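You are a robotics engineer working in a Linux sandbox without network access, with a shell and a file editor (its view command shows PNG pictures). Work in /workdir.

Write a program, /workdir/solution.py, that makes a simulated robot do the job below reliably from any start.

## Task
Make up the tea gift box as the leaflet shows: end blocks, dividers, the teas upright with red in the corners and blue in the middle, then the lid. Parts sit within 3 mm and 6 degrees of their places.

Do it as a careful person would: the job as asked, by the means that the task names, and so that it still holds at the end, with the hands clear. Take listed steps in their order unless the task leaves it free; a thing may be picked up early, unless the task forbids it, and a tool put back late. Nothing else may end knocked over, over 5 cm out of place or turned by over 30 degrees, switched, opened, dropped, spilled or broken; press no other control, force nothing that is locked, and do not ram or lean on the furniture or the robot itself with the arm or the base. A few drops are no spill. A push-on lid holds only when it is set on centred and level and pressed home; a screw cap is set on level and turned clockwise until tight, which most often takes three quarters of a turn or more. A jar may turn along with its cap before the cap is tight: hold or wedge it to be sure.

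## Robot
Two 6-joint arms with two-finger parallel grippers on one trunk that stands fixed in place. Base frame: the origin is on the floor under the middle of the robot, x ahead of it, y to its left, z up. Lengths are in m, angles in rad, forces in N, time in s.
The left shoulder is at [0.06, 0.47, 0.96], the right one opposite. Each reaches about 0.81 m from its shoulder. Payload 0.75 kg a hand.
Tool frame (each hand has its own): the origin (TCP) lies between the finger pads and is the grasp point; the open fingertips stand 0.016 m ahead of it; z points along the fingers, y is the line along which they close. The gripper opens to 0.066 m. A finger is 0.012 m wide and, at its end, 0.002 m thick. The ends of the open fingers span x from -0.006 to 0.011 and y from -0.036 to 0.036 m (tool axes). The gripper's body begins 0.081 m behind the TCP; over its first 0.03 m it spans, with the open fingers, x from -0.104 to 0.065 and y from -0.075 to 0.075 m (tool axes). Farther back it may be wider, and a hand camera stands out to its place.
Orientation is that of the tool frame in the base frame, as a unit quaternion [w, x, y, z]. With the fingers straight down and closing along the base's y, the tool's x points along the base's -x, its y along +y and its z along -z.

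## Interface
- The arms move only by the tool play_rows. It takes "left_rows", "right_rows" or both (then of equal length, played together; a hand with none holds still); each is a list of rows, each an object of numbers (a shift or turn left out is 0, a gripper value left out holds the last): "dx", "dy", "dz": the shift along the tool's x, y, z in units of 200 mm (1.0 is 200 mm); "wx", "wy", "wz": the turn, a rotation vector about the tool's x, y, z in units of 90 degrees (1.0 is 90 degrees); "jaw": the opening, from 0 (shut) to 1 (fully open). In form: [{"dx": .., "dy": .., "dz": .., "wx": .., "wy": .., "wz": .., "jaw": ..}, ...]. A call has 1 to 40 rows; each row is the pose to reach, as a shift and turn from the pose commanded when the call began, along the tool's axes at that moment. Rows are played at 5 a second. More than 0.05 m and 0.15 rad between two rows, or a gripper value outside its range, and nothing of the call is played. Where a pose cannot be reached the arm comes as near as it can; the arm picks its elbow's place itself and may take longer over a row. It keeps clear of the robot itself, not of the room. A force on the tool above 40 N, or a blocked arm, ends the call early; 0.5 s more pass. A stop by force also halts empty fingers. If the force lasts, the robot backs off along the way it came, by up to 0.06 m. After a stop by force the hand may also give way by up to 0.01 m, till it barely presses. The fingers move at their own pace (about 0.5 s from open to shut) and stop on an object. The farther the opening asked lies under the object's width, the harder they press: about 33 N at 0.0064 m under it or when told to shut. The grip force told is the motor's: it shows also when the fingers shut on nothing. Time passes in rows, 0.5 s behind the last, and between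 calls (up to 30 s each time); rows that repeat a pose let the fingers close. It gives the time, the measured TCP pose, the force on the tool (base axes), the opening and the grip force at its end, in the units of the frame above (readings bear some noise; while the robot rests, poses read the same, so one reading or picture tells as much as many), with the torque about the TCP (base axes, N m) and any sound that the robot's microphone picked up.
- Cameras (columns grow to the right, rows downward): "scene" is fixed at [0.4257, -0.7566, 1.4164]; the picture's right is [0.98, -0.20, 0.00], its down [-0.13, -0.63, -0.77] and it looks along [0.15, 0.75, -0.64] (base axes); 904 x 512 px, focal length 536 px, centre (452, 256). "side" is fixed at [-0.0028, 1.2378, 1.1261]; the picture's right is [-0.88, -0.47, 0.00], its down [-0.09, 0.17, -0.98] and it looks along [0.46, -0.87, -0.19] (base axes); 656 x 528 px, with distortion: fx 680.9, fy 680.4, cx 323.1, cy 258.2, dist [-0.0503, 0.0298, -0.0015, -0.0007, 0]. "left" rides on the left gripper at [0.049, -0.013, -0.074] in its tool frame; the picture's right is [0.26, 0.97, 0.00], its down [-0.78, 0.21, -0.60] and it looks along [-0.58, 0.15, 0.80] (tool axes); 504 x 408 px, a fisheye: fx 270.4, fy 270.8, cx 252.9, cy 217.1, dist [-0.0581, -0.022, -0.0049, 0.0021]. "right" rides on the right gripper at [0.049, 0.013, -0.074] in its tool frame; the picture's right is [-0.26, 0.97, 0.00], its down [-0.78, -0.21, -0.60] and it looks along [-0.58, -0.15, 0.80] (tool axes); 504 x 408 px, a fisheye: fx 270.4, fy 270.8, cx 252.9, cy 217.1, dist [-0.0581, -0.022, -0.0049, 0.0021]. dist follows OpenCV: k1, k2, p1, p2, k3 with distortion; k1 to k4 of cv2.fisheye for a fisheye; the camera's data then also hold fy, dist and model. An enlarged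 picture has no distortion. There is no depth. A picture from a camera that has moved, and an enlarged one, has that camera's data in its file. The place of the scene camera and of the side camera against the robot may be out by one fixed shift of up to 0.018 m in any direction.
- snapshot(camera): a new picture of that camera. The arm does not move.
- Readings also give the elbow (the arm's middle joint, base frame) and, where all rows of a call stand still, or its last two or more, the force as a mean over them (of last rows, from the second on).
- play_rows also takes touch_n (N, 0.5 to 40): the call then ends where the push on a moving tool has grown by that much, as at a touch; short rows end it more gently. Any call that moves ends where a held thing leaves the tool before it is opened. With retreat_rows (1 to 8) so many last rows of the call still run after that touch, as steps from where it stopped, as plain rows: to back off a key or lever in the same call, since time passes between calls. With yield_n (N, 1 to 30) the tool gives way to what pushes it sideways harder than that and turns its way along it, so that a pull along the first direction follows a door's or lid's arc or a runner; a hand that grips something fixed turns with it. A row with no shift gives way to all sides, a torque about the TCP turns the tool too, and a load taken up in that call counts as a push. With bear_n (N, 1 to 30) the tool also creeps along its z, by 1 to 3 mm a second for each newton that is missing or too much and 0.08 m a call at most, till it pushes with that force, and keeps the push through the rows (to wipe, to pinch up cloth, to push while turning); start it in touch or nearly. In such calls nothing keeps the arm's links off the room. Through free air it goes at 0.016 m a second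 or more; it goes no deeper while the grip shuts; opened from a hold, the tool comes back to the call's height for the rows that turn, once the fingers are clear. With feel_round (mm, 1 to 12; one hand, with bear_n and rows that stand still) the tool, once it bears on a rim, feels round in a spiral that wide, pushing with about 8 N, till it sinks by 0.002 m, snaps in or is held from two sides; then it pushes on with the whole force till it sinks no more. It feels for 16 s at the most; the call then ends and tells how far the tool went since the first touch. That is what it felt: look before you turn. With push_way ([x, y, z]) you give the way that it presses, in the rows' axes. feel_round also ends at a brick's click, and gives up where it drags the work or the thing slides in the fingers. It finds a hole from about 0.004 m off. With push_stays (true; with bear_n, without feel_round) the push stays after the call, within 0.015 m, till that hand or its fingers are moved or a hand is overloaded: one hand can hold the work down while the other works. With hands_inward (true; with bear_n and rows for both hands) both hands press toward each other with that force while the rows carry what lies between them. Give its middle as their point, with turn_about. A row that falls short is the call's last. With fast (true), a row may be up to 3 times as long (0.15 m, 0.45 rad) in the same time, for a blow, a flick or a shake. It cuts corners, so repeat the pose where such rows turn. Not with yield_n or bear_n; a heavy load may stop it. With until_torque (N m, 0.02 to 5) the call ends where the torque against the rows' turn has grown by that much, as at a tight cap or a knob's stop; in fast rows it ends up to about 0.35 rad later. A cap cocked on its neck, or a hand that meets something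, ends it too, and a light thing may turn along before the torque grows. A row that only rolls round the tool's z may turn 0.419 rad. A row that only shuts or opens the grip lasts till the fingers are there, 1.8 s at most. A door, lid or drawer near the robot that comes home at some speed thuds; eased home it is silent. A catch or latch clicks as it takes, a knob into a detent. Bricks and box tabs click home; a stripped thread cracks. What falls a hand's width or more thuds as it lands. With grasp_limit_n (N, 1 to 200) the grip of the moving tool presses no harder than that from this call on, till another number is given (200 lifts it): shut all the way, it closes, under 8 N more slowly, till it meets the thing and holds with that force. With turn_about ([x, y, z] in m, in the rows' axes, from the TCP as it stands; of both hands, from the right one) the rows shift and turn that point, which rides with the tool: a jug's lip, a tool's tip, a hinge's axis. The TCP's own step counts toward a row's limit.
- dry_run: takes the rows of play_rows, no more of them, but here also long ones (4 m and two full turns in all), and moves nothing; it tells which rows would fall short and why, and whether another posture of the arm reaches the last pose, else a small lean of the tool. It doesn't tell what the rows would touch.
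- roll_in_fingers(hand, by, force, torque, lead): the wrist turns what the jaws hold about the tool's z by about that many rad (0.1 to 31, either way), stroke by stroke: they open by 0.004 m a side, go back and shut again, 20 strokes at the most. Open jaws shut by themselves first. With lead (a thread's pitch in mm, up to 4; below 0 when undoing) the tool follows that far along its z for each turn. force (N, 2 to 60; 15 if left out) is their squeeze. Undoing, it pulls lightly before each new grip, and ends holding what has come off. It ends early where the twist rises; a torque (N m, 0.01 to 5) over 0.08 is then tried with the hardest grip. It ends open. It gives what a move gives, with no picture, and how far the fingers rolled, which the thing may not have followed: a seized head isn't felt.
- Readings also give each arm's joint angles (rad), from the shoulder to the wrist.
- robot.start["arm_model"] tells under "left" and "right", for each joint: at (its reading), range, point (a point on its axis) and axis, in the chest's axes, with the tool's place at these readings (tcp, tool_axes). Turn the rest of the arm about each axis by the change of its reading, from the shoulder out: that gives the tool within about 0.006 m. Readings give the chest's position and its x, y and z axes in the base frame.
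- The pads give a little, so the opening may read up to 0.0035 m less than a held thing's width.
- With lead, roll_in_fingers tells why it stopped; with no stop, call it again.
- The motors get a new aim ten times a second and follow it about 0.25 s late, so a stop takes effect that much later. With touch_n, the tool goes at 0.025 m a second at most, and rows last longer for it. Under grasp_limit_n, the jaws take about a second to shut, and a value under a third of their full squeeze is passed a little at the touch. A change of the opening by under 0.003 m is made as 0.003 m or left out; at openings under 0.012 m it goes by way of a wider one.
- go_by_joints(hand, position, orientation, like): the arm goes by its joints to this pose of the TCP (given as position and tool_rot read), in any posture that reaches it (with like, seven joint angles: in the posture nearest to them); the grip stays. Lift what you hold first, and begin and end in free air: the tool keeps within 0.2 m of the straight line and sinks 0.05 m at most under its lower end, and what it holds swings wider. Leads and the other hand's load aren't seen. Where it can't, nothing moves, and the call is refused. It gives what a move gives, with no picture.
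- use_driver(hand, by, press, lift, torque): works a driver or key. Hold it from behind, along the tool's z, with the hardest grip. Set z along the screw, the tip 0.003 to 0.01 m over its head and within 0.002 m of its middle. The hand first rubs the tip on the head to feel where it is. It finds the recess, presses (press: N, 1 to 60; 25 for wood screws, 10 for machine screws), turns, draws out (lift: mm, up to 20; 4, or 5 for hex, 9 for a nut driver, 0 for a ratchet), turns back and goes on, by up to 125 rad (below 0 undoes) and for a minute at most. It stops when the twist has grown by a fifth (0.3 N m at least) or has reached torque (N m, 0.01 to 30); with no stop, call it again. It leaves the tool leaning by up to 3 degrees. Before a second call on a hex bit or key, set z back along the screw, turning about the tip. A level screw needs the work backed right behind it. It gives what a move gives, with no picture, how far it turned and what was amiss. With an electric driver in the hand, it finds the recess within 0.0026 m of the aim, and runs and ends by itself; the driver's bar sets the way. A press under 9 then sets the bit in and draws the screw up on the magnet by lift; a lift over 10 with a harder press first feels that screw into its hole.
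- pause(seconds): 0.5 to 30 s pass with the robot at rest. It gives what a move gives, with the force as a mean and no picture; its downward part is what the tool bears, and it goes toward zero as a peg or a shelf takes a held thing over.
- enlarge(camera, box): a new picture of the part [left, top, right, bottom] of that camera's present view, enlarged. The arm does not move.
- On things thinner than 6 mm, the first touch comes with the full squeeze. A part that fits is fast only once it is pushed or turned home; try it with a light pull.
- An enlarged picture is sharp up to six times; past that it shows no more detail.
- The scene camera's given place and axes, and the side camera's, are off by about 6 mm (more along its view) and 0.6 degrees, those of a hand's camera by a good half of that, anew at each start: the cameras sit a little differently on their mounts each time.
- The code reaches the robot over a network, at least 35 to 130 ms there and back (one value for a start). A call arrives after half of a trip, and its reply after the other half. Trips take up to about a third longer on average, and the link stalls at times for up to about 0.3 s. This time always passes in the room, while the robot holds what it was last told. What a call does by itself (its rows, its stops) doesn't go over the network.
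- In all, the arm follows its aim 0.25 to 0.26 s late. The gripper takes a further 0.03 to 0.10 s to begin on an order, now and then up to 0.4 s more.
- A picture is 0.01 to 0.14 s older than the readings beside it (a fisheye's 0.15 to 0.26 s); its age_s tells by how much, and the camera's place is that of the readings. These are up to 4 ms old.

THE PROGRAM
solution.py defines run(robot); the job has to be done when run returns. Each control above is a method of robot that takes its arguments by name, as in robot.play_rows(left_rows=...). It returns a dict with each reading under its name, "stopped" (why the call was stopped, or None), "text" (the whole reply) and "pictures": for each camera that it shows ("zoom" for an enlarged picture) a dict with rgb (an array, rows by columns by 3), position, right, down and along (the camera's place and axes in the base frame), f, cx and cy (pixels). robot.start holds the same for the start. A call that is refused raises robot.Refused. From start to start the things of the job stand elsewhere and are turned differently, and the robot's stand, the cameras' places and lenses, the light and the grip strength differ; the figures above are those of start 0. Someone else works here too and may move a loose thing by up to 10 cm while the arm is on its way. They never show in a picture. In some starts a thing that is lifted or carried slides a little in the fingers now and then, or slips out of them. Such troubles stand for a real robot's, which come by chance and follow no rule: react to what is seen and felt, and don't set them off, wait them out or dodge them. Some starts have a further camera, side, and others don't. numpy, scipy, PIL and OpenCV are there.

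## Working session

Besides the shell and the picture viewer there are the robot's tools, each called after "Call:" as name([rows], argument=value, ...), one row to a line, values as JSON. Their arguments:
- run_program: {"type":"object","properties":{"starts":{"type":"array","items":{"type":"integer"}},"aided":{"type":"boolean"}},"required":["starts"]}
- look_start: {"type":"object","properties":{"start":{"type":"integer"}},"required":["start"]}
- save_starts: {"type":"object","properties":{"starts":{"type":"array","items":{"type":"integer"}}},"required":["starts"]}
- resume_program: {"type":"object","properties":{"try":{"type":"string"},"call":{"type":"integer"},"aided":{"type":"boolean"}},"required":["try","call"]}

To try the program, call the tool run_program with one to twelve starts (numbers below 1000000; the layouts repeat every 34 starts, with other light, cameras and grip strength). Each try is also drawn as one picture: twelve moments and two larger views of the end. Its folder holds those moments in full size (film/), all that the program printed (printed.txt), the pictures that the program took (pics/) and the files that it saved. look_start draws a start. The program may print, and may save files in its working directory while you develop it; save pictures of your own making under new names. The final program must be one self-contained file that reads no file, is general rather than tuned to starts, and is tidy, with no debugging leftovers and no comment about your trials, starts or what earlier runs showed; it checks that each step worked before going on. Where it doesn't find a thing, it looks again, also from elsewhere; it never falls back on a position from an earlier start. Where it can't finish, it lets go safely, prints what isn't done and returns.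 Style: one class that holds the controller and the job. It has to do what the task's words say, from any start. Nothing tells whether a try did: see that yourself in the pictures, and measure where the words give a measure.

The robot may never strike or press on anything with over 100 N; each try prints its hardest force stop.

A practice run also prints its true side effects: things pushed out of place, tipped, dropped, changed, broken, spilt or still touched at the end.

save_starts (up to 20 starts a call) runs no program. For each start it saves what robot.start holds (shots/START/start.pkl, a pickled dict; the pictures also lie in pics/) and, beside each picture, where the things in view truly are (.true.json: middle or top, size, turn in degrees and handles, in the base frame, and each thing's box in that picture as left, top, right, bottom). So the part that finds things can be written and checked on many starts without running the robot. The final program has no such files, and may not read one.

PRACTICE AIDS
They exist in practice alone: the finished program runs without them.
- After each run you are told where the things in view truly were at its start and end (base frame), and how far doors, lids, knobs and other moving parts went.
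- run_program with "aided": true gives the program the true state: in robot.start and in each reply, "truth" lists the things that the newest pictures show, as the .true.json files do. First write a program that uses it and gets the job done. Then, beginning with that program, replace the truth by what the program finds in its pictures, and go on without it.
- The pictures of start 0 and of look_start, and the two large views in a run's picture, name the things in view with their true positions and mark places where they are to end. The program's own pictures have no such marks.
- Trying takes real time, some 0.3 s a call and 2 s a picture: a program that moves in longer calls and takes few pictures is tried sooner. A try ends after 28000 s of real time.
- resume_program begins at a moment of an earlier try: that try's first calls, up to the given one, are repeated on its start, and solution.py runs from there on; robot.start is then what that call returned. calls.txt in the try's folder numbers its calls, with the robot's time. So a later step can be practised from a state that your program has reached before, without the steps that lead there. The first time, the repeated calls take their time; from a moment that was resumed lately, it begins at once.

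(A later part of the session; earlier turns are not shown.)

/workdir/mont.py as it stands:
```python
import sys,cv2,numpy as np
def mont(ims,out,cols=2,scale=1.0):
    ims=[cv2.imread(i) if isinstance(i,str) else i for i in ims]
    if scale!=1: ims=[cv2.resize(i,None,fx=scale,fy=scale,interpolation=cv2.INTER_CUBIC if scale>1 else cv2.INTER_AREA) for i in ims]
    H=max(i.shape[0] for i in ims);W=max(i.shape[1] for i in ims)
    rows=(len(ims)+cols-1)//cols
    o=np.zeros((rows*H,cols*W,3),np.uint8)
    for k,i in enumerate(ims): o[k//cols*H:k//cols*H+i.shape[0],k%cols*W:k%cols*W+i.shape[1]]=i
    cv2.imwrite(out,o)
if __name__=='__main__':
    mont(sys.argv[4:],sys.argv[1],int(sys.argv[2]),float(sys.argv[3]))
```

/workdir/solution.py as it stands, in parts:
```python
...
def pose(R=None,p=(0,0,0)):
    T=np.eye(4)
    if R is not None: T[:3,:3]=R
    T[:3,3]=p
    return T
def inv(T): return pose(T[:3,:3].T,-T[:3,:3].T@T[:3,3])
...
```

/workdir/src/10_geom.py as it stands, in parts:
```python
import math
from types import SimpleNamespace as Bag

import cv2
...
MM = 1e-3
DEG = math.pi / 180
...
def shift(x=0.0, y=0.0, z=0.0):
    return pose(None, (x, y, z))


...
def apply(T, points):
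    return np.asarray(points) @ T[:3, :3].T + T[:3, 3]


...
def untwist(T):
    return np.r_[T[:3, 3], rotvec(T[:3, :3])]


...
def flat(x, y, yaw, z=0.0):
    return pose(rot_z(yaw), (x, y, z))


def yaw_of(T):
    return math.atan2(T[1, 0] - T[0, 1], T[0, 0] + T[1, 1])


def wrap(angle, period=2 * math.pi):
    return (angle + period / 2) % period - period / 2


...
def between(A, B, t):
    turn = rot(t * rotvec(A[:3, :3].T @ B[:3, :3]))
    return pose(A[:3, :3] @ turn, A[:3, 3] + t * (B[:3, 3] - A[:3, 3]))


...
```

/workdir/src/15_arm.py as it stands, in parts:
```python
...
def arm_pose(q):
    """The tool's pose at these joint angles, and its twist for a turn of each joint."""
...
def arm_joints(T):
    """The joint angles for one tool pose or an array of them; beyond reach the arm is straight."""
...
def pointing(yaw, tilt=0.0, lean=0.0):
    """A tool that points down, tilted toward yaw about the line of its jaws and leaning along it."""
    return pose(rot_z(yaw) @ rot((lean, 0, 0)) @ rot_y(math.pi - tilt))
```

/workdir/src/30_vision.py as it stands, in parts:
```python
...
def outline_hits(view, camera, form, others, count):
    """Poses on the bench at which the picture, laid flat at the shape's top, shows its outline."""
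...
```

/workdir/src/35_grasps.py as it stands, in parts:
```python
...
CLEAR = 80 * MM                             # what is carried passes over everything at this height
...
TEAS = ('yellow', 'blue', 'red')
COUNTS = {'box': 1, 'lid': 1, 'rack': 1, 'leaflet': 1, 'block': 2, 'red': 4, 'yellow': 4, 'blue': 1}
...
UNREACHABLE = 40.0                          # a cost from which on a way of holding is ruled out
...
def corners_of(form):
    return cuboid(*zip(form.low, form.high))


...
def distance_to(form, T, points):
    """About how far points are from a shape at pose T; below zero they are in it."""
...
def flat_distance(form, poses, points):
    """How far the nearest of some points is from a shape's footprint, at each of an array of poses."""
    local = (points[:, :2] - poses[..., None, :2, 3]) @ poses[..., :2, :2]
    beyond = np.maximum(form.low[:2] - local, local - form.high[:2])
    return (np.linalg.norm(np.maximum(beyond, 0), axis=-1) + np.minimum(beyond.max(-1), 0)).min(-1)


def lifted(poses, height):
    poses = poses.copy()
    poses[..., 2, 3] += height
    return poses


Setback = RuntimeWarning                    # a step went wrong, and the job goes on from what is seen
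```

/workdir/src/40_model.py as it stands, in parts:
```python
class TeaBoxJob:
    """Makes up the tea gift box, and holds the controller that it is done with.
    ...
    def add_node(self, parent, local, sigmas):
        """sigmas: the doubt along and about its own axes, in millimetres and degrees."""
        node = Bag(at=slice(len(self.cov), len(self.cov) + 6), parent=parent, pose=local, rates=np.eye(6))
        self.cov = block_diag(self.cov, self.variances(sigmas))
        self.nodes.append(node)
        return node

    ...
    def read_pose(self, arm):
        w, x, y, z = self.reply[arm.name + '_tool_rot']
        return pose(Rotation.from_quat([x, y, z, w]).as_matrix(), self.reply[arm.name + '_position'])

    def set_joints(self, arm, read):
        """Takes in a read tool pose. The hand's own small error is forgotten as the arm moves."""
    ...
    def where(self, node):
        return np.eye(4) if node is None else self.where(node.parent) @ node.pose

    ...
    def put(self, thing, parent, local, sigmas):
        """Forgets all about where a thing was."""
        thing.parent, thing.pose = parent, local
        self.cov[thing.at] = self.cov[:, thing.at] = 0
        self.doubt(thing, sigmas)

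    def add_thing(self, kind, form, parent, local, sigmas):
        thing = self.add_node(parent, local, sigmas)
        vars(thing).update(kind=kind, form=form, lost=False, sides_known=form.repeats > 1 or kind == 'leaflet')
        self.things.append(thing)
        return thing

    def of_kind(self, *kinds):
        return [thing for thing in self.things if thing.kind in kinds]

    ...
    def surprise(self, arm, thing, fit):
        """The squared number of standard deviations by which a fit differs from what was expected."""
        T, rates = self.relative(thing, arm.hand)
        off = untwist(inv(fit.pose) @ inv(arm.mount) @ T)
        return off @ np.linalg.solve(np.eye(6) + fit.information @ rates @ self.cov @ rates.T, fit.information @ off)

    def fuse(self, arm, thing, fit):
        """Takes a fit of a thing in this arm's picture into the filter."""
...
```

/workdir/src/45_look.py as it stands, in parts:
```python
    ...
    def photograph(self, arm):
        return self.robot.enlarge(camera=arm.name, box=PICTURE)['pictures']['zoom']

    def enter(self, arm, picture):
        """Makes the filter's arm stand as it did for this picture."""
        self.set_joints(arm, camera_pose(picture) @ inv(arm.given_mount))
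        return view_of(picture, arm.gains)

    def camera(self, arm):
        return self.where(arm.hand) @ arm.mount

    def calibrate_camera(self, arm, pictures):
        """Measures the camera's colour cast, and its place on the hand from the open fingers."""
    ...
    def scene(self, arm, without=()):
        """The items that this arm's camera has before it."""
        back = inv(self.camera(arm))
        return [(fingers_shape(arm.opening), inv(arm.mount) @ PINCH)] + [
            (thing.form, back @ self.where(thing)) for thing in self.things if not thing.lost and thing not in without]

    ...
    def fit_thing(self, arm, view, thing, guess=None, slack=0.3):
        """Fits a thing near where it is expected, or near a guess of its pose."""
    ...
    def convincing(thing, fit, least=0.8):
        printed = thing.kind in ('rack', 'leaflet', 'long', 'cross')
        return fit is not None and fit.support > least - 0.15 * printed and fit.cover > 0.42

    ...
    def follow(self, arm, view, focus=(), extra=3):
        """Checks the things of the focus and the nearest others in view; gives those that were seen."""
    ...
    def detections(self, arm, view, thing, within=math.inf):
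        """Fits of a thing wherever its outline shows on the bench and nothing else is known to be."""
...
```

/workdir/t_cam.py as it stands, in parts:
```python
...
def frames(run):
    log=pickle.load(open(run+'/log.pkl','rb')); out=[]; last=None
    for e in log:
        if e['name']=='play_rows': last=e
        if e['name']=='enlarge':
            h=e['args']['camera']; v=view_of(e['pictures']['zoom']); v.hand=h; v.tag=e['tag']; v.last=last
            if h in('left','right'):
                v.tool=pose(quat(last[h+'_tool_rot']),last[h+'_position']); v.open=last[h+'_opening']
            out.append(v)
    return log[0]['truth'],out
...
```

```bash
cd /workdir; cat src/35_grasps.py src/40_model.py src/45_look.py; cat dev.py
```

```text
# ---------------------------------------------------------------- the job's places and grasps
# The work frame is the base frame with its origin raised to the bench top.

BENCH_HEIGHT = 0.74                         # a first guess; the pictures measure it
FLOOR, PITCH = 4 * MM, 47 * MM              # the box's floor, and from cell to cell
CLEAR = 80 * MM                             # what is carried passes over everything at this height
PICTURE = [110, 30, 400, 300]               # the part of a hand camera's view that is used
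TEAS = ('yellow', 'blue', 'red')
COUNTS = {'box': 1, 'lid': 1, 'rack': 1, 'leaflet': 1, 'block': 2, 'red': 4, 'yellow': 4, 'blue': 1}
PLACES = (
    [('block', flat(-side * 77.3 * MM, 0, math.pi * (side < 0), FLOOR)) for side in (1, -1)]
    + [('long', flat(0, side * PITCH / 2, 0, FLOOR)) for side in (1, -1)]
    + [('cross', flat(side * PITCH / 2, 0, math.pi / 2, FLOOR)) for side in (1, -1)]
    + [('yellow', flat(i * PITCH, j * PITCH, 0, FLOOR)) for i, j in ((1, 0), (-1, 0), (0, 1), (0, -1))]
    + [('blue', flat(0, 0, 0, FLOOR))]
    + [('red', flat(i * PITCH, j * PITCH, 0, FLOOR)) for i in (1, -1) for j in (1, -1)]
    + [('lid', flat(0, 0, 0, 27 * MM))])
UNREACHABLE = 40.0                          # a cost from which on a way of holding is ruled out


def grip(width, opening, force, top, depth, yaws, tilts, entry, play, leans=(0,), offsets=(0,)):
    """How a part is held, in millimetres, newtons and degrees.

    entry is the height of its foot at which it meets the box or what is in it, play how far off it may
    be there. The tool's poses are in the part's frame; leaning and off-centre ones only serve to move
    it about the bench.
    """
    ways = np.array([(yaw, tilt, lean, offset) for yaw in yaws for tilt in tilts for lean in leans
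                     for offset in offsets], float)
    tools = np.array([shift(offset * MM * math.cos(yaw * DEG), offset * MM * math.sin(yaw * DEG), (top - depth) * MM)
                      @ pointing(yaw * DEG, tilt * DEG, lean * DEG) @ inv(PINCH) for yaw, tilt, lean, offset in ways])
    _, tilt, lean, offset = ways.T
    return Bag(width=width * MM, opening=opening * MM, force=force, entry=entry * MM, play=play * MM, tools=tools,
               plain=(lean == 0) & (offset == 0),
               cost=((tilt - 3) / 22) ** 2 + (tilt < 0) * 0.3 + (lean / 11) ** 2 + np.abs(offset) / 25)


TILTS = (-20, -10, 0, 7, 14, 21, 28)
GRIPS = {
    'block': grip(16, 36, 18, 56, 12, (90, -90), TILTS + (35,), 40, 0.7, (0, -20, 20), (0, -45, 45)),
    'long': grip(3, 16, 30, 36, 11, (0,), TILTS, 60, 0.3),
    'cross': grip(3, 16, 30, 36, 10, (0,), TILTS, 40, 0.8),
    'red': grip(41, 62, 10, 52.5, 10, (0,), TILTS + (35, 42), 40, 0.9, (0, -18, 18)),
    'yellow': grip(41, 62, 10, 52.5, 10, (0,), TILTS + (35, 42), 40, 1.0),
    'lid': grip(22, 50, 30, 58, 12, range(0, 180, 20), TILTS + (35,), 40, 0.7)}
GRIPS['blue'] = GRIPS['red']


def symmetries(form):
    return np.array([flat(0, 0, 2 * math.pi * k / form.repeats) for k in range(form.repeats)])


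def hand_points(opening):
    """Points on the outside of the fingers, the gripper's body and its cameras, in the tool's frame."""
    points = [(4 + x, side * (opening / MM / 2 + 1.25 + 0.452 * h), 16 - h) for side in (-1, 1)
              for h in (0, 5, 10, 16, 24, 36, 50, 66) for x in (-5.1 - 0.357 * h, 0, 5.1 + 0.194 * h)]
    for xs, ys, zs in (((-20, 20), (-75, 75), (-81,)), ((35, 67), (-28, 0, 28), (-68, -95)),
                       ((-104, -70), (-25, 25), (-81, -120)), ((-40, 40), (-40, 40), (-190,))):
        points += list(cuboid(xs, ys, zs))
    return np.array(points) * MM


def corners_of(form):
    return cuboid(*zip(form.low, form.high))


def footprint(form):
    """Points at most 25 mm apart over the rectangle that a shape covers."""
    xs, ys = (np.linspace(low, high, int((high - low) / 0.025) + 2) for low, high in zip(form.low[:2], form.high))
    return cuboid(xs, ys, (0,))


def carry_points(poses, points):
    """The points at each of an array of poses."""
    return np.swapaxes(poses[..., :3, :3] @ points.T + poses[..., :3, 3:], -1, -2)


def distance_to(form, T, points):
    """About how far points are from a shape at pose T; below zero they are in it."""
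    local = apply(inv(T), points)
    apart = np.maximum(form.low - local, local - form.high).max(-1)
    near = apart < 30 * MM
    heights = local[near] @ form.planes[:, :3].T + form.planes[:, 3]
    apart[near] = np.maximum.reduceat(heights, form.starts, axis=1).min(1) if near.any() else 0
    return apart


def flat_distance(form, poses, points):
    """How far the nearest of some points is from a shape's footprint, at each of an array of poses."""
    local = (points[:, :2] - poses[..., None, :2, 3]) @ poses[..., :2, :2]
    beyond = np.maximum(form.low[:2] - local, local - form.high[:2])
    return (np.linalg.norm(np.maximum(beyond, 0), axis=-1) + np.minimum(beyond.max(-1), 0)).min(-1)


def lifted(poses, height):
    poses = poses.copy()
    poses[..., 2, 3] += height
    return poses


Setback = RuntimeWarning                    # a step went wrong, and the job goes on from what is seen


class TeaBoxJob:
    """Makes up the tea gift box, and holds the controller that it is done with.

    All that is known of the arms' errors and of the things' places is kept in one Kalman filter. Its
    nodes are poses on a parent (the stand, an arm's link, a hand, the box); the hands' cameras feed it.
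    """

    def __init__(self, robot):
        self.robot, self.reply = robot, robot.start
        self.rng = np.random.default_rng(0)
        self.cov, self.nodes, self.things = np.zeros((0, 0)), [], []
        self.stand = self.add_node(None, shift(z=-BENCH_HEIGHT), (0, 0, 12, 0.3, 0.3, 0))
        self.arms = [self.make_arm('left', 1), self.make_arm('right', -1)]
        self.box = self.bench = None
        self.filled = [None] * len(PLACES)

    # ------------------------------------------------------------ what is known

    @staticmethod
    def variances(sigmas):
        return np.diag((np.array(sigmas) * np.repeat([MM, DEG], 3)) ** 2)

    def add_node(self, parent, local, sigmas):
        """sigmas: the doubt along and about its own axes, in millimetres and degrees."""
        node = Bag(at=slice(len(self.cov), len(self.cov) + 6), parent=parent, pose=local, rates=np.eye(6))
        self.cov = block_diag(self.cov, self.variances(sigmas))
        self.nodes.append(node)
        return node

    def make_arm(self, name, side):
        arm = Bag(name=name, side=side, shoulder=shift(0.06, 0.47 * side, 0.96), offsets=np.zeros(6), load=None,
                  gains=None, opening=JAW_SPAN, command=None, q=None,
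                  lag=np.array([[-3, -4, -11, -3, 2, -4.5], [3, 26, 5, 4, 8, 3]]) * 1e-3)
        arm.base = self.add_node(self.stand, arm.shoulder, (3, 3, 3, 0.4, 0.4, 0.4))
        arm.links = self.add_node(arm.base, np.eye(4), np.zeros(6))
        self.cov[arm.links.at, arm.links.at] = np.diag((np.array([1.5, 0.8, 0.8, 4.5, 2, 3.5]) * DEG) ** 2)
        arm.wrist = self.add_node(arm.links, np.eye(4), (2, 2, 2, 0.4, 0.4, 0.4))
        arm.hand = self.add_node(arm.wrist, np.eye(4), np.zeros(6))
        read = self.read_pose(arm)
        arm.mount = arm.given_mount = inv(read) @ camera_pose(self.robot.start['pictures'][name])
        self.set_joints(arm, read)
        arm.command = inv(arm.shoulder) @ read
        return arm

    def read_pose(self, arm):
        w, x, y, z = self.reply[arm.name + '_tool_rot']
        return pose(Rotation.from_quat([x, y, z, w]).as_matrix(), self.reply[arm.name + '_position'])

    def set_joints(self, arm, read):
        """Takes in a read tool pose. The hand's own small error is forgotten as the arm moves."""
        q = arm_joints(inv(arm.shoulder) @ read)
        kept = 0.0 if arm.q is None else math.exp(-np.abs(q - arm.q).sum() / 0.6)
        arm.q, at = q, arm.hand.at
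        arm.links.pose, arm.links.rates = arm_pose(q + arm.offsets)
        arm.hand.pose = twist(kept * untwist(arm.hand.pose))
        self.cov[at] *= kept
        self.cov[:, at] *= kept
        self.cov[at, at] += (1.005 - kept ** 2) * self.variances((0.7, 0.7, 0.7, 0.22, 0.22, 0.22))

    def where(self, node):
        return np.eye(4) if node is None else self.where(node.parent) @ node.pose

    def rates(self, node):
        """How the node twists, in its own frame, with the filter's state."""
        if node is None:
            return np.zeros((6, len(self.cov)))
        rates = adjoint(inv(node.pose)) @ self.rates(node.parent)
        rates[:, node.at] += node.rates
        return rates

    def relative(self, thing, node):
        """A thing's pose in the frame of a node, and how it twists there with the filter's state."""
        T = inv(self.where(node)) @ self.where(thing)
        return T, self.rates(thing) - adjoint(inv(T)) @ self.rates(node)

    def doubt(self, thing, sigmas):
        self.cov[thing.at, thing.at] += self.variances(sigmas)

    def attach(self, thing, parent):
        thing.pose, rates = self.relative(thing, parent)
        thing.parent = parent
        self.cov[thing.at] = rates @ self.cov
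        self.cov[:, thing.at] = self.cov @ rates.T

    def put(self, thing, parent, local, sigmas):
        """Forgets all about where a thing was."""
        thing.parent, thing.pose = parent, local
        self.cov[thing.at] = self.cov[:, thing.at] = 0
        self.doubt(thing, sigmas)

    def add_thing(self, kind, form, parent, local, sigmas):
        thing = self.add_node(parent, local, sigmas)
        vars(thing).update(kind=kind, form=form, lost=False, sides_known=form.repeats > 1 or kind == 'leaflet')
        self.things.append(thing)
        return thing

    def of_kind(self, *kinds):
        return [thing for thing in self.things if thing.kind in kinds]

    def correct(self, change):
        for node in self.nodes:
            if change[node.at].any():
                node.pose = node.pose @ twist(change[node.at])
        for arm in self.arms:
            arm.offsets = arm.offsets + change[arm.links.at]
            arm.links.pose, arm.links.rates = arm_pose(arm.q + arm.offsets)

    def surprise(self, arm, thing, fit):
        """The squared number of standard deviations by which a fit differs from what was expected."""
        T, rates = self.relative(thing, arm.hand)
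        off = untwist(inv(fit.pose) @ inv(arm.mount) @ T)
        return off @ np.linalg.solve(np.eye(6) + fit.information @ rates @ self.cov @ rates.T, fit.information @ off)

    def fuse(self, arm, thing, fit):
        """Takes a fit of a thing in this arm's picture into the filter."""
        change = np.zeros(len(self.cov))
        for _ in range(4):
            T, rates = self.relative(thing, arm.hand)
            off = untwist(inv(fit.pose) @ inv(arm.mount) @ T) - rates @ change
            shared = self.cov @ rates.T
            gain = shared @ np.linalg.inv(np.eye(6) + fit.information @ rates @ shared)
            step = gain @ (fit.pull - fit.information @ off) - change
            self.correct(step)
            change += step
            if np.abs(step).max() < 3 * MM:
                break
        self.cov -= gain @ fit.information @ shared.T
        self.cov = (self.cov + self.cov.T) / 2

    # ------------------------------------------------------------ looking

    def photograph(self, arm):
        return self.robot.enlarge(camera=arm.name, box=PICTURE)['pictures']['zoom']

    def enter(self, arm, picture):
        """Makes the filter's arm stand as it did for this picture."""
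        self.set_joints(arm, camera_pose(picture) @ inv(arm.given_mount))
        return view_of(picture, arm.gains)

    def camera(self, arm):
        return self.where(arm.hand) @ arm.mount

    def calibrate_camera(self, arm, pictures):
        """Measures the camera's colour cast, and its place on the hand from the open fingers."""
        arm.gains = white_balance(pictures)
        view = view_of(dict(pictures[0], rgb=np.median([picture['rgb'] for picture in pictures], 0)), arm.gains)
        fingers = (fingers_shape(arm.opening, DARK), inv(arm.given_mount) @ PINCH)
        carry = adjoint(inv(fingers[1]))
        spread = carry @ self.variances((5, 5, 5, 0.25, 0.25, 0.25)) @ carry.T
        fit = max((match(view, fingers, [], spread, self.rng) for _ in range(4)), key=lambda fit: fit.support)
        arm.mount = PINCH @ inv(fit.pose)
        return fit.support > 0.8

    def scene(self, arm, without=()):
        """The items that this arm's camera has before it."""
        back = inv(self.camera(arm))
        return [(fingers_shape(arm.opening), inv(arm.mount) @ PINCH)] + [
            (thing.form, back @ self.where(thing)) for thing in self.things if not thing.lost and thing not in without]

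    def freedom(self, thing):
        """How far a thing may have shifted unnoticed, in millimetres and degrees."""
        if thing.parent is None:
            return np.array([3, 3, 0, 0, 0, 3.0])
        return np.array([1.5, 1.5, 3, 2, 2, 1.5] if thing.parent in self.things else [3, 3, 3, 4, 4, 2])

    def fit_thing(self, arm, view, thing, guess=None, slack=0.3):
        """Fits a thing near where it is expected, or near a guess of its pose."""
        T, rates = self.relative(thing, arm.hand)
        spread = rates @ self.cov @ rates.T + self.variances(slack * self.freedom(thing) + 0.05)
        if guess is not None:
            T, rows = inv(self.where(arm.hand)) @ guess, [0, 1, 5]
            spread += self.variances((30, 30, 0, 0, 0, 30))
            seen = spread[np.ix_(rows, rows)] + self.variances((5, 5, 0, 0, 0, 6))[np.ix_(rows, rows)]
            spread -= spread[:, rows] @ np.linalg.solve(seen, spread[rows])
        others = self.scene(arm, [thing] + [other for other in self.things if other.parent is thing])
        others += [(other.form, inv(arm.mount) @ T @ other.pose) for other in self.things
                   if other.parent is thing and not other.lost]
        return match(view, (thing.form, inv(arm.mount) @ T), others, spread, self.rng)

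    @staticmethod
    def convincing(thing, fit, least=0.8):
        printed = thing.kind in ('rack', 'leaflet', 'long', 'cross')
        return fit is not None and fit.support > least - 0.15 * printed and fit.cover > 0.42

    def check(self, arm, view, thing):
        """Follows a thing in a picture: True if it is there, False if not, None if that can't be told."""
        for slack in (0.3, 1.2, 2.5):
            fit = self.fit_thing(arm, view, thing, slack=slack)
            if fit is None or fit.share < 1.0:
                return None
            if self.convincing(thing, fit):
                for _ in range(6):
                    if self.surprise(arm, thing, fit) < 25:
                        self.doubt(thing, self.freedom(thing) * 0.02)
                        self.fuse(arm, thing, fit)
                        return True
                    self.doubt(thing, self.freedom(thing) * slack)
                    slack *= 1.5
                return None
        return False if fit.share > 3 and min(fit.support, fit.cover + 0.2) < 0.55 else None

    def follow(self, arm, view, focus=(), extra=3):
        """Checks the things of the focus and the nearest others in view; gives those that were seen."""
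        back, seen = inv(self.camera(arm)), []
        middles = [(apply(back @ self.where(thing), thing.form.middle), thing) for thing in self.things
                   if not thing.lost and thing not in focus and thing.kind != 'leaflet']
        near = [(np.linalg.norm(middle) / math.sqrt(thing.form.radius), thing) for middle, thing in middles
                if middle[2] > 0.03 and inside(view, project(view, middle), -view.f * thing.form.radius / middle[2] / 2)]
        for thing in list(focus) + [thing for _, thing in sorted(near, key=lambda pair: pair[0])]:
            if len(seen) >= len(focus) + extra:
                break
            found = self.check(arm, view, thing)
            if found:
                seen.append(thing)
            elif found is False and thing.parent is None:
                if self.detect(arm, view, thing, within=0.16):
                    seen.append(thing)
                elif np.linalg.norm(apply(back, self.where(thing)[:3, 3])) < 0.32:
                    thing.lost = True
        return seen

    def look(self, arm, *focus, extra=2):
        return self.follow(arm, self.enter(arm, self.photograph(arm)), focus, extra)

    def detections(self, arm, view, thing, within=math.inf):
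        """Fits of a thing wherever its outline shows on the bench and nothing else is known to be."""
        fits, was = [], self.where(thing)
        others = [other for other in self.things if other is not thing and not other.lost and other.parent is None]
        for guess in outline_hits(view, self.camera(arm), thing.form, self.scene(arm)[:1], 3 + COUNTS[thing.kind]):
            if np.linalg.norm(guess[:2, 3] - was[:2, 3]) > within or (
                    thing.kind == 'leaflet' and abs(wrap(yaw_of(guess), math.pi)) > 25 * DEG):
                continue
            guess = guess @ flat(0, 0, -wrap(yaw_of(guess) - yaw_of(was), 2 * math.pi / max(thing.form.repeats, 2))
                                 * 0 + self.nearest_turn(thing.form, guess, was, max(thing.form.repeats, 2)))
            if any(flat_distance(other.form, other.pose, guess[None, :3, 3]) < 2 * MM for other in others):
                continue
            fit = self.fit_thing(arm, view, thing, guess)
            if fit is not None and fit.share > (2.2 if thing.kind == 'leaflet' else 4) and fit.cover > 0.55:
                fits.append(fit)
        return sorted(fits, key=lambda fit: -fit.support * min(fit.share, 8) ** 0.2)

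    @staticmethod
    def nearest_turn(form, T, wanted, repeats=None):
        """The turn about its axis that leaves a shape as it is and its yaw nearest to the wanted one's."""
        apart = yaw_of(wanted) - yaw_of(T)
        return apart - wrap(apart, 2 * math.pi / (repeats or form.repeats))

    def adopt(self, arm, thing, fit):
        """Takes a thing to be where a fit has it."""
        T = self.camera(arm) @ fit.pose
        if thing.lost or self.surprise(arm, thing, fit) > 25:
            self.put(thing, None, flat(T[0, 3], T[1, 3], yaw_of(T)), (60, 60, 0, 0, 0, 20))
            thing.sides_known = thing.form.repeats > 1 or thing.kind in ('leaflet', 'rack') and not thing.lost
        thing.lost = False
        self.fuse(arm, thing, fit)

    def detect(self, arm, view, thing, within=math.inf):
        fits = [fit for fit in self.detections(arm, view, thing, within) if self.convincing(thing, fit, 0.9)]
        if fits:
            self.adopt(arm, thing, fits[0])
        return bool(fits)

    def aim_at(self, arm, point, distance, roll=0.0):
        """The most upright tool pose in reach that has a point well in the camera's view."""
        apart = np.array(point[:2]) - self.where(arm.base)[:2, 3]
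        yaw = math.atan2(apart[1], apart[0])
        tools = np.array([shift(*point[:2], 0.03) @ pointing(yaw, tilt * DEG) @ flat(0, 0, roll, -distance)
                          for tilt in range(0, 61, 4)])
        return tools[np.argmin(self.strain(arm, tools) + np.arange(len(tools)) * 0.3)]

    def scan(self, arm, shots):
        """Looks for the things that are lost in pictures, the surest first."""
        for picture in shots:
            view = self.enter(arm, picture)
            if not self.box.lost:
                self.follow(arm, view, extra=20)
            for kind in COUNTS:
                while any(thing.lost for thing in self.of_kind(kind)):
                    thing = next(thing for thing in self.of_kind(kind) if thing.lost)
                    if kind in ('rack', 'leaflet') or not self.detect(arm, view, thing):
                        break

import pickle,sys,time,json,glob,os
for f in('10_geom','15_arm','20_shapes','30_vision'): exec(compile(open(f'/workdir/src/{f}.py').read(),f,'exec'))
from mont import mont
np.set_printoptions(precision=2,suppress=True,linewidth=200)
U6=np.array([MM]*3+[DEG]*3)
def kind_of(i,t):
    n=t['name']
    return {'tea gift box':'box','grooved end block':'block','long divider':'long','cross divider':'cross','tea tube':'yellow'}.get(n) or ('blue' if i==11 else 'red')
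def true_things(truth): return [(kind_of(i,t),flat(*t['centre'][:2],(t['yaw']+180*('block' in t['name']))*DEG,t['foot_top_z'][0]-.74)) for i,t in enumerate(truth)]
def draw(im,m,col=None,txt=None):
    for p,b in zip(m.samples.pixel,m.borne): cv2.circle(im,(int(p[0]*16),int(p[1]*16)),13,col or ((255,0,255) if b>.5 else (0,0,255)),-1,cv2.LINE_AA,4)
    if txt: p=m.samples.pixel.mean(0); cv2.putText(im,txt,(int(p[0])-25,int(p[1])),0,.42,(0,0,0),3); cv2.putText(im,txt,(int(p[0])-25,int(p[1])),0,.42,(255,255,0),1)
```

View /workdir/start0/pics/000_scene.png

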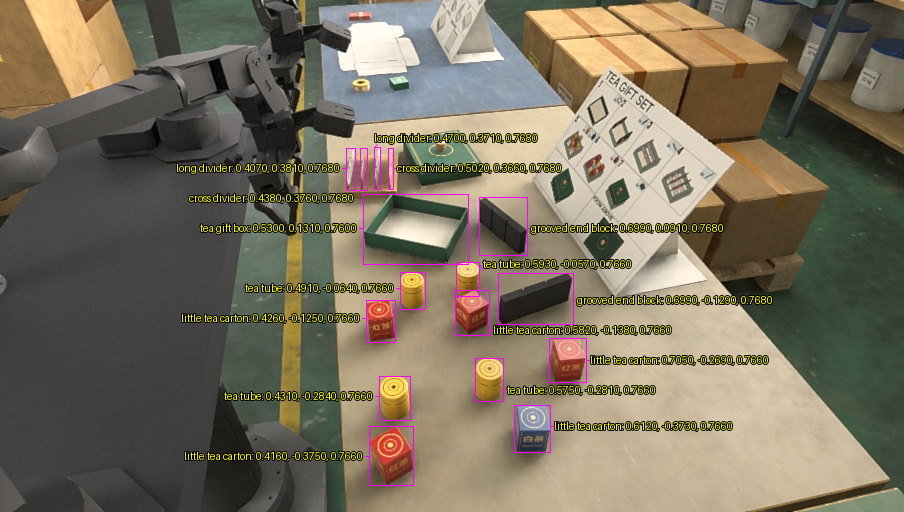

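```bash
cd /workdir; cat solution.py; cat old/kin0.py; cat mont.py; ls v | head -100; ls runs
```

```text
import numpy as np, time, pickle, math
from scipy.spatial.transform import Rotation as Rot

def rv(v): return Rot.from_rotvec(v).as_matrix()
def logr(R): return Rot.from_matrix(R).as_rotvec()
def pose(R=None,p=(0,0,0)):
    T=np.eye(4)
    if R is not None: T[:3,:3]=R
    T[:3,3]=p
    return T
def inv(T): return pose(T[:3,:3].T,-T[:3,:3].T@T[:3,3])
def quat(q): return Rot.from_quat([q[1],q[2],q[3],q[0]]).as_matrix()
def Rx(a): c,s=math.cos(a),math.sin(a); return np.array([[1,0,0],[0,c,-s],[0,s,c]])
def Ry(a): c,s=math.cos(a),math.sin(a); return np.array([[c,0,s],[0,1,0],[-s,0,c]])
def Rz(a): c,s=math.cos(a),math.sin(a); return np.array([[c,-s,0],[s,c,0],[0,0,1]])
UP=math.hypot(.3,.06); BEND=math.atan2(.06,.3); FORE=.3; HAND=.1997
IDX=[0,1,3,4,5,6]
def sgn(h): return 1 if h=='right' else -1
def shoulder(h): return np.array([.06,-.47*sgn(h),.96])
def fk(h,q):
    s=sgn(h); R=Rz(s*q[0])
    p=shoulder(h)+R@Ry(q[1]+BEND)@[0,0,UP]
    R=R@Ry(q[1]+q[2]); p=p+R[:,2]*FORE
    R=R@Rz(s*q[3])@Ry(q[4])@Rz(s*q[5])
    return pose(R,p+R[:,2]*HAND)
def ik(h,T):
    s=sgn(h); w=T[:3,3]-T[:3,2]*HAND-shoulder(h)
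    a=math.atan2(w[1],w[0]); r=math.hypot(w[0],w[1]); d=math.hypot(r,w[2])
    c=(d*d-UP*UP-FORE*FORE)/(2*UP*FORE)
    if abs(c)>1: return None
    e=math.acos(c)
    u=math.atan2(r,w[2])-math.atan2(FORE*math.sin(e),UP+FORE*c)
    q1=u-BEND; q2=e+BEND
    M=(Rz(a)@Ry(q1+q2)).T@T[:3,:3]
    q4=math.acos(np.clip(M[2,2],-1,1)); q3=math.atan2(M[1,2],M[0,2]); q5=math.atan2(M[2,1],-M[2,0])
    return np.array([s*a,q1,q2,s*q3,q4,s*q5])
def tool(p,yaw,tilt=0.):
    return pose(Rz(yaw)@Ry(math.pi-tilt),p)
def row(T0,T,jaw=None):
    D=inv(T0)@T; w=logr(D[:3,:3])/(math.pi/2); d=D[:3,3]/.2
    r=dict(dx=float(d[0]),dy=float(d[1]),dz=float(d[2]),wx=float(w[0]),wy=float(w[1]),wz=float(w[2]))
    if jaw is not None: r['jaw']=float(jaw)
    return r
def lerp(A,B,t):
    return pose(A[:3,:3]@rv(t*logr(A[:3,:3].T@B[:3,:3])),A[:3,3]+t*(B[:3,3]-A[:3,3]))
class X:
    def __init__(s,robot):
        s.robot=robot; s.r=robot.start; s.log=[]
        s.cmd={h:s.T(h) for h in('left','right')}
    def T(s,h): return pose(quat(s.r[h+'_tool_rot']),s.r[h+'_position'])
    def q(s,h): return np.array(s.r[h+'_joint angles'])[IDX]
    def call(s,name,tag=None,**k):
        t=time.time(); r=getattr(s.robot,name)(**k); dt=time.time()-t
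        if 'left_position' in r: s.r=r
        e={a:b for a,b in r.items() if a!='pictures'}
        e.update(name=name,tag=tag,args=k,dt=dt,cmd={h:c.copy() for h,c in s.cmd.items()},pics=list(r.get('pictures',{})))
        if name in('snapshot','enlarge'): e['pictures']={c:dict(p) for c,p in r['pictures'].items()}
        s.log.append(e); return r
    def go(s,h,T,step=.03,ang=.12,jaw=None,hold=0,tag=None,**k):
        A=s.cmd[h]; n=max(1,int(np.ceil(max(np.linalg.norm(T[:3,3]-A[:3,3])/step,np.linalg.norm(logr(A[:3,:3].T@T[:3,:3]))/ang))))
        rows=[row(A,lerp(A,T,(i+1)/n),jaw) for i in range(n)]; rows+=[rows[-1]]*hold
        s.cmd[h]=T.copy()
        return s.call('play_rows',tag=tag,**{h+'_rows':rows},**k)
    def save(s): pickle.dump(s.log,open('log.pkl','wb'))
def run(robot):
    x=X(robot); D=math.pi/180
    try:
        for h,s in(('left',1),('right',-1)):
            for p,yaw,t in(((.43,.10,1.03),0,25),((.33,.08,1.08),0,5),((.33,.36,1.08),0,5),((.45,.38,1.05),0,22)):
                x.go(h,tool([p[0],s*p[1],p[2]],yaw*D,t*D),step=.04,hold=1); x.call('enlarge',camera=h,box=[110,30,400,300])
            x.go(h,tool([.25,s*.6,1.05],0),step=.04)
        r=x.r; x.call('go_by_joints',hand='left',position=[.25,.6,1.06],orientation=[0,0,1,0],tag='joints')
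        x.call('play_rows',left_rows=[dict(dz=.1)],tag='down20')
    finally: x.save()
import numpy as np, time, pickle, math
from scipy.spatial.transform import Rotation as Rot

def rv(v): return Rot.from_rotvec(v).as_matrix()
def logr(R): return Rot.from_matrix(R).as_rotvec()
def pose(R=None,p=(0,0,0)):
    T=np.eye(4)
    if R is not None: T[:3,:3]=R
    T[:3,3]=p
    return T
def inv(T): return pose(T[:3,:3].T,-T[:3,:3].T@T[:3,3])
def quat(q): return Rot.from_quat([q[1],q[2],q[3],q[0]]).as_matrix()
def Rx(a): c,s=math.cos(a),math.sin(a); return np.array([[1,0,0],[0,c,-s],[0,s,c]])
def Ry(a): c,s=math.cos(a),math.sin(a); return np.array([[c,0,s],[0,1,0],[-s,0,c]])
def Rz(a): c,s=math.cos(a),math.sin(a); return np.array([[c,-s,0],[s,c,0],[0,0,1]])
UP=math.hypot(.3,.06); BEND=math.atan2(.06,.3); FORE=.3; HAND=.1997
IDX=[0,1,3,4,5,6]
def sgn(h): return 1 if h=='right' else -1
def shoulder(h): return np.array([.06,-.47*sgn(h),.96])
def fk(h,q):
    s=sgn(h); R=Rz(s*q[0])
    p=shoulder(h)+R@Ry(q[1]+BEND)@[0,0,UP]
    R=R@Ry(q[1]+q[2]); p=p+R[:,2]*FORE
    R=R@Rz(s*q[3])@Ry(q[4])@Rz(s*q[5])
    return pose(R,p+R[:,2]*HAND)
def ik(h,T):
    s=sgn(h); w=T[:3,3]-T[:3,2]*HAND-shoulder(h)
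    a=math.atan2(w[1],w[0]); r=math.hypot(w[0],w[1]); d=math.hypot(r,w[2])
    c=(d*d-UP*UP-FORE*FORE)/(2*UP*FORE)
    if abs(c)>1: return None
    e=math.acos(c)
    u=math.atan2(r,w[2])-math.atan2(FORE*math.sin(e),UP+FORE*c)
    q1=u-BEND; q2=e+BEND
    M=(Rz(a)@Ry(q1+q2)).T@T[:3,:3]
    q4=math.acos(np.clip(M[2,2],-1,1)); q3=math.atan2(M[1,2],M[0,2]); q5=math.atan2(M[2,1],-M[2,0])
    return np.array([s*a,q1,q2,s*q3,q4,s*q5])
def tool(p,yaw,tilt=0.):
    return pose(Rz(yaw)@Ry(math.pi-tilt),p)
def row(T0,T,jaw=None):
    D=inv(T0)@T; w=logr(D[:3,:3])/(math.pi/2); d=D[:3,3]/.2
    r=dict(dx=float(d[0]),dy=float(d[1]),dz=float(d[2]),wx=float(w[0]),wy=float(w[1]),wz=float(w[2]))
    if jaw is not None: r['jaw']=float(jaw)
    return r
def lerp(A,B,t):
    return pose(A[:3,:3]@rv(t*logr(A[:3,:3].T@B[:3,:3])),A[:3,3]+t*(B[:3,3]-A[:3,3]))
class X:
    def __init__(s,robot):
        s.robot=robot; s.r=robot.start; s.log=[]
        s.cmd={h:s.T(h) for h in('left','right')}
    def T(s,h): return pose(quat(s.r[h+'_tool_rot']),s.r[h+'_position'])
    def q(s,h): return np.array(s.r[h+'_joint angles'])[IDX]
    def call(s,name,tag=None,**k):
        t=time.time(); r=getattr(s.robot,name)(**k); dt=time.time()-t
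        if 'left_position' in r: s.r=r
        e={a:b for a,b in r.items() if a!='pictures'}
        e.update(name=name,tag=tag,args=k,dt=dt,cmd={h:c.copy() for h,c in s.cmd.items()},pics=list(r.get('pictures',{})))
        if name in('snapshot','enlarge'): e['pictures']={c:dict(p) for c,p in r['pictures'].items()}
        s.log.append(e); return r
    def go(s,h,T,step=.03,ang=.12,jaw=None,hold=0,tag=None,**k):
        A=s.cmd[h]; n=max(1,int(np.ceil(max(np.linalg.norm(T[:3,3]-A[:3,3])/step,np.linalg.norm(logr(A[:3,:3].T@T[:3,:3]))/ang))))
        rows=[row(A,lerp(A,T,(i+1)/n),jaw) for i in range(n)]; rows+=[rows[-1]]*hold
        s.cmd[h]=T.copy()
        return s.call('play_rows',tag=tag,**{h+'_rows':rows},**k)
    def save(s): pickle.dump(s.log,open('log.pkl','wb'))
import sys,cv2,numpy as np
def mont(ims,out,cols=2,scale=1.0):
    ims=[cv2.imread(i) if isinstance(i,str) else i for i in ims]
    if scale!=1: ims=[cv2.resize(i,None,fx=scale,fy=scale,interpolation=cv2.INTER_CUBIC if scale>1 else cv2.INTER_AREA) for i in ims]
    H=max(i.shape[0] for i in ims);W=max(i.shape[1] for i in ims)
    rows=(len(ims)+cols-1)//cols
    o=np.zeros((rows*H,cols*W,3),np.uint8)
    for k,i in enumerate(ims): o[k//cols*H:k//cols*H+i.shape[0],k%cols*W:k%cols*W+i.shape[1]]=i
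    cv2.imwrite(out,o)
if __name__=='__main__':
    mont(sys.argv[4:],sys.argv[1],int(sys.argv[2]),float(sys.argv[3]))
a.png
b.png
m0.png
m12.png
m18.png
m24.png
m30.png
m6.png
rackviews.pkl
rackviews2.pkl
003_start0
004_start0
005_start0
005_start13
005_start3
006_start4
007_start4
008_start1
008_start2
009_start1
009_start2
010_start4
011_start0
011_start10
011_start13
011_start16
011_start18
011_start3
011_start5
011_start8
```

```bash
cd /workdir; python - <<'EOF'
import re
s=open('src/45_look.py').read()
a=s.index('    def detections(')
s=s[:a]+'''    def detections(self, arm, view, thing, within=math.inf):
        """Fits of a thing wherever its outline shows on the bench and nothing else is known to be."""
        fits, was = [], self.where(thing)
        others = [other for other in self.on_bench() if other is not thing]
        for guess in outline_hits(view, self.camera(arm), thing.form, self.scene(arm)[:1], 3 + COUNTS[thing.kind]):
            guess = turned_like(guess, was, max(thing.form.repeats, 2))
            if np.linalg.norm(guess[:2, 3] - was[:2, 3]) > within or any(
                    flat_distance(other.form, other.pose, guess[None, :3, 3]) < 2 * MM for other in others):
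                continue
            if thing.kind == 'leaflet' and abs(yaw_of(guess)) > 25 * DEG:
                continue
            fit = self.fit_thing(arm, view, thing, guess)
            if fit is not None and fit.share > (3 if thing.kind == 'leaflet' else 4) and fit.cover > 0.55:
                fits.append(fit)
        return [fit for fit in fits if self.convincing(thing, fit, 0.88)]

    @staticmethod
    def merit(fit):
        return fit.support * min(fit.share, 8) ** 0.2

    def adopt(self, arm, thing, fit):
        """Takes a thing to be where a fit has it."""
        T = self.camera(arm) @ fit.pose
        if thing.lost or self.surprise(arm, thing, fit) > 25:
            self.put(thing, None, flat(T[0, 3], T[1, 3], yaw_of(T)), (60, 60, 0, 0, 0, 20))
            thing.sides_known = thing.kind != 'block'
        thing.lost = False
        self.fuse(arm, thing, fit)

    def detect(self, arm, view, thing, within=math.inf):
        fits = self.detections(arm, view, thing, within)
        if fits:
            self.adopt(arm, thing, max(fits, key=self.merit))
        return bool(fits)

    def aim_at(self, arm, point, distance, roll=0.0, least_tilt=0):
        """The most upright tool pose in reach that has a point well in the camera's view."""
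        apart = np.array(point[:2]) - self.where(arm.base)[:2, 3]
        yaw = math.atan2(apart[1], apart[0])
        tools = np.array([shift(*point[:2], 0.03) @ pointing(yaw, tilt * DEG) @ flat(0, 0, roll, -distance)
                          @ shift(0.45 * distance, 0, 0) for tilt in range(least_tilt, 61, 4)])
        return tools[np.argmin(self.strain(arm, tools) + np.arange(len(tools)) * 0.3)]

    def scan(self, arm, shots):
        """Looks for lost things in pictures; the box comes first, as it shows the arm's errors best."""
        for picture in shots:
            if self.detect(arm, self.enter(arm, picture), self.box):
                break
        for picture in shots:
            view = self.enter(arm, picture)
            self.follow(arm, view, extra=20)
            for kind in ('box', 'lid', 'block') + TEAS:
                for thing in self.of_kind(kind):
                    if thing.lost and not self.detect(arm, view, thing):
                        break
        for thing in self.of_kind('rack', 'leaflet'):
            found = [(fit, picture) for picture in shots if thing.lost
                     for fit in self.detections(arm, self.enter(arm, picture), thing)]
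            if found:
                fit, picture = max(found, key=lambda pair: self.merit(pair[0]))
                self.enter(arm, picture)
                self.adopt(arm, thing, fit)
        self.take_reply(self.reply)
'''
open('src/45_look.py','w').write(s)

s=open('src/35_grasps.py').read()
s=s.replace('''def hand_points(''','''def turned_like(T, wanted, repeats):
    """Of the poses in which a shape looks as at T, the one whose yaw is nearest to the wanted one's."""
    apart = yaw_of(wanted) - yaw_of(T)
    return T @ flat(0, 0, apart - wrap(apart, 2 * math.pi / repeats))


def hand_points(''')
open('src/35_grasps.py','w').write(s)

s=open('src/40_model.py').read()
s=s.replace('''        self.box = self.bench = None
''','''        for kind, count in COUNTS.items():
            for _ in range(count):
                self.add_thing(kind, None, np.eye(4), np.zeros(6)).lost = True
        self.box, self.rack, self.leaflet = (self.of_kind(kind)[0] for kind in ('box', 'rack', 'leaflet'))
        self.rack.form = FULL_RACK
        self.bench = None
''')
s=s.replace('''    def add_thing(self, kind, form, parent, local, sigmas):
        thing = self.add_node(parent, local, sigmas)
        vars(thing).update(kind=kind, form=form, lost=False, sides_known=form.repeats > 1 or kind == 'leaflet')
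''','''    def add_thing(self, kind, parent, local, sigmas):
        thing = self.add_node(parent, local, sigmas)
        vars(thing).update(kind=kind, form=SHAPES[kind], lost=False, sides_known=True)
''')
s=s.replace('''    def correct(self''','''    def on_bench(self):
        return [thing for thing in self.things if thing.parent is None and not thing.lost]

    def correct(self''')
open('src/40_model.py','w').write(s)

s=open('src/10_geom.py').read()
s=s.replace('from types import SimpleNamespace as Bag\n','')
open('/tmp/x','w').write(s)
EOF
python - <<'EOF'
from types import SimpleNamespace as B
import numpy as np
a=B(x=slice(0,6),p=np.eye(4)); b=B(x=slice(6,12),p=np.eye(4))
print(a in [b,a], a==b)
EOF
```

```text
True False
```

```bash
cd /workdir; python - <<'EOF'
s=open('src/45_look.py').read()
s=s.replace('''flat(0, 0, roll, -distance)
                          @ shift(0.45 * distance, 0, 0) for tilt''','''flat(0, 0, roll, -distance)
                          for tilt''')
s+='''
    def survey(self, arm, aims):
        """Takes pictures of these points of the bench and looks for lost things in them."""
        shots = []
        for x, y in aims:
            self.travel(arm, self.aim_at(arm, (x, y), 0.33 + 0.4 * max(x - 0.65, 0)))
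            shots.append(self.photograph(arm))
        self.park(arm)
        if arm.gains is None:
            self.calibrate_camera(arm, shots)
        for _ in range(2):
            if any(thing.lost for thing in self.things):
                self.scan(arm, shots)
'''
open('src/45_look.py','w').write(s)
EOF
cat > src/50_move.py <<'EOF'

    # ------------------------------------------------------------ moving the arms

    def joints_for(self, arm, tools):
        """The joint readings at which the hand truly has these poses."""
        return arm_joints(inv(self.where(arm.base)) @ tools @ inv(arm.wrist.pose @ arm.hand.pose)) - arm.offsets

    def strain(self, arm, tools):
        """What it costs the arm to hold the hand at these poses: it is least exact when stretched."""
        q = self.joints_for(arm, tools)
        return (UNREACHABLE * ((q < JOINT_LOW) | (q > JOINT_HIGH)).any(-1)
                + (np.maximum(1.4 - q[..., 2], 0) / 0.5) ** 2 + (q[..., 3] / 0.9) ** 2 + (q[..., 5] / 2.7) ** 4)

    def take_reply(self, reply):
        self.reply = reply
        for arm in self.arms:
            self.set_joints(arm, self.read_pose(arm))
            arm.opening = reply[arm.name + '_opening']

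    def send(self, arm, aims, opening, **options):
        """Plays rows that lead through these commanded poses; False if the call was stopped."""
        poses = [arm.command]
        for aim in aims:
            last, (distance, angle) = poses[-1], gap(poses[-1], aim)
            count = int(max(distance / 0.046, angle / 0.14)) + 1
            poses += [between(last, aim, (k + 1) / count) for k in range(count)]
        jaw = {} if opening is None else {'jaw': min(max(opening / JAW_SPAN, 0.0), 1.0)}
        for first in range(1, len(poses), 40):
            steps = [untwist(inv(arm.command) @ T) / np.repeat([0.2, math.pi / 2], 3) for T in poses[first:first + 40]]
            rows = [dict(zip(('dx', 'dy', 'dz', 'wx', 'wy', 'wz'), step.tolist()), **jaw) for step in steps]
            self.take_reply(self.robot.play_rows(**{arm.name + '_rows': rows}, **options))
            arm.command = poses[first + len(rows) - 1]
            if self.reply['stopped']:
                self.anchor(arm)
                return False
        return True

    def anchor(self, arm):
        """After a stop the commanded pose is not known, so the arm is told to stay where it is."""
        arm.command = arm_pose(np.clip(arm.q - arm.lag.mean(0), JOINT_LOW - 0.03, JOINT_HIGH + 0.03))[0]
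        T = arm.shoulder @ arm.command
        x, y, z, w = Rotation.from_matrix(T[:3, :3]).as_quat().tolist()
        self.take_reply(self.robot.go_by_joints(hand=arm.name, position=T[:3, 3].tolist(), orientation=[w, x, y, z]))

    def play(self, arm, path, opening=None, free=True):
        """Moves through joint readings. Each joint is aimed past by what friction makes it lag."""
        if ((path < JOINT_LOW - 0.12) | (path > JOINT_HIGH + 0.12)).any():
            raise Setback(f'a pose is beyond the {arm.name} arm')
        stuck, way, aims = arm.q, np.zeros(6), []
        for q in path:
            moves = np.abs(q - stuck) > 0.6e-3
            way, stuck = np.where(moves, np.sign(q - stuck), way), np.where(moves, q, stuck)
            aims.append(q - arm.lag.mean(0) - way * (arm.lag[0] - arm.lag[1]) / 2)
        if not self.send(arm, [arm_pose(q)[0] for q in aims + aims[-1:]], opening):
            raise Setback(f'the {arm.name} arm was stopped')
        if free:
            miss = np.clip(arm.q - path[-1], -0.01, 0.01)
            arm.lag += 0.3 * miss * np.array([way > 0, way < 0])

    def glide(self, arm, goal, step=20 * MM, **options):
        """Goes straight to a tool pose."""
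        start = self.where(arm.hand)
        distance, angle = gap(start, goal)
        count = int(max(distance / step, angle / 0.1)) + 1
        poses = np.array([between(start, goal, (k + 1) / count) for k in range(count)])
        self.play(arm, self.joints_for(arm, poses), **options)

    def outer_points(self, arm):
        """Points around the hand and its load, in the tool's frame."""
        loads = [apply(thing.pose, corners_of(thing.form)) for thing in self.things if thing.parent is arm.hand]
        return np.vstack([hand_points(arm.opening)] + loads)

    def headroom(self, arm, points, q):
        """By how much these points of the hand pass over the parts, the robot's stand and the leaflet."""
        points = apply(self.where(arm.base) @ arm_pose(q + arm.offsets)[0] @ arm.wrist.pose, points)
        room = points[:, 2] - CLEAR - 45 * MM * (points[:, 0] < STAND_FRONT)
        if not self.leaflet.lost:
            room = np.minimum(room, distance_to(self.leaflet.form, self.leaflet.pose, points) - 28 * MM)
        return room.min()

    def rise(self, arm):
        """Lifts the hand straight up until all of it and of its load is over the parts."""
        tool = self.where(arm.hand)
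        lowest = apply(tool, self.outer_points(arm))[:, 2].min()
        if lowest < CLEAR - 8 * MM:
            self.glide(arm, lifted(tool, CLEAR - lowest))

    def travel(self, arm, goal, opening=None):
        """Goes to a raised tool pose by the joints, lifting the shoulder wherever the way is not clear."""
        self.rise(arm)
        end, points = self.joints_for(arm, goal), self.outer_points(arm)
        least = min(0, *(self.headroom(arm, points, q) for q in (arm.q, end)))
        path = np.linspace(arm.q, end, int(np.abs(end - arm.q).max() / 0.1) + 3)[1:]
        for q in path[:-1]:
            while q[1] > JOINT_LOW[1] and self.headroom(arm, points, q) < least:
                q[1] -= 0.01
        self.play(arm, path, opening)
        arm.parked = False

    def park(self, arm):
        if not arm.parked:
            self.travel(arm, shift(0.3, 0.62 * arm.side, 0.27) @ pointing(0.5 * arm.side))
            arm.parked = True
EOF
python - <<'EOF'
s=open('/workdir/src/35_grasps.py').read()
s=s.replace('''PICTURE =''','''STAND_FRONT = 0.24                          # the robot's own stand is higher than the parts
PICTURE =''')
open('/workdir/src/35_grasps.py','w').write(s)
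s=open('/workdir/src/40_model.py').read()
s=s.replace("command=None, q=None,","command=None, q=None, parked=False,")
open('/workdir/src/40_model.py','w').write(s)
EOF
cat > build.py <<'EOF'
import glob,sys
src=''.join(open(f).read() for f in sorted(glob.glob('/workdir/src/*.py')))
open('/workdir/core.py','w').write(src)
tail=''.join(open(f'/workdir/{f}').read() for f in sys.argv[1:])
open('/workdir/solution.py','w').write(src+tail)
EOF
cat > tail.py <<'EOF'


# ================================================================ DEV
import pickle, time, os, traceback, copy
cv2.setNumThreads(1)
np.set_printoptions(precision=2, suppress=True, linewidth=200)
U6 = np.array([MM] * 3 + [DEG] * 3)


class Spy:
    def __init__(s, robot):
        s.robot, s.start, s.Refused, s.log, s.n, s.tag = robot, robot.start, robot.Refused, [], 0, ''

    def __getattr__(s, name):
        def call(**k):
            s.n += 1
            r = getattr(s.robot, name)(**k)
            e = {a: b for a, b in r.items() if a != 'pictures'}
            e.update(name=name, n=s.n, tag=s.tag, args={a: b for a, b in k.items() if not a.endswith('_rows')})
            s.log.append(e)
            if r.get('stopped'):
                print(f'  #{s.n} STOPPED', r['stopped'])
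            return r
        return call


def state_of(job):
    return {k: v for k, v in vars(job).items() if k not in ('robot', 'reply')} | {
        'reply': {a: b for a, b in job.reply.items() if a != 'pictures'}}


def dump(job, name, **more):
    os.makedirs('st', exist_ok=True)
    pickle.dump(dict(state=state_of(job), n=job.robot.n, **more), open(f'st/{name}.pkl', 'wb'))
EOF
cat > tail_survey.py <<'EOF'


def run(robot):
    spy = Spy(robot)
    job = TeaBoxJob(spy)
    shots = {}
    dump(job, 'init', start=robot.start)
    for arm, aims in zip(job.arms, ([(0.42, 0.10), (0.40, 0.36), (0.63, 0.38), (0.62, 0.10), (0.8, 0.1)],
                                    [(0.48, 0.03), (0.42, -0.14), (0.64, -0.12), (0.65, -0.42), (0.40, -0.40)])):
        shots[arm.name] = []
        for x, y in aims:
            job.travel(arm, job.aim_at(arm, (x, y), 0.33 + 0.4 * max(x - 0.65, 0)))
            shots[arm.name].append(job.photograph(arm))
        job.park(arm)
    dump(job, 'survey', shots=shots)
    pickle.dump(spy.log, open('log.pkl', 'wb'))
EOF
python build.py tail.py tail_survey.py; python -c "import solution"
```

```text
(no output)
```

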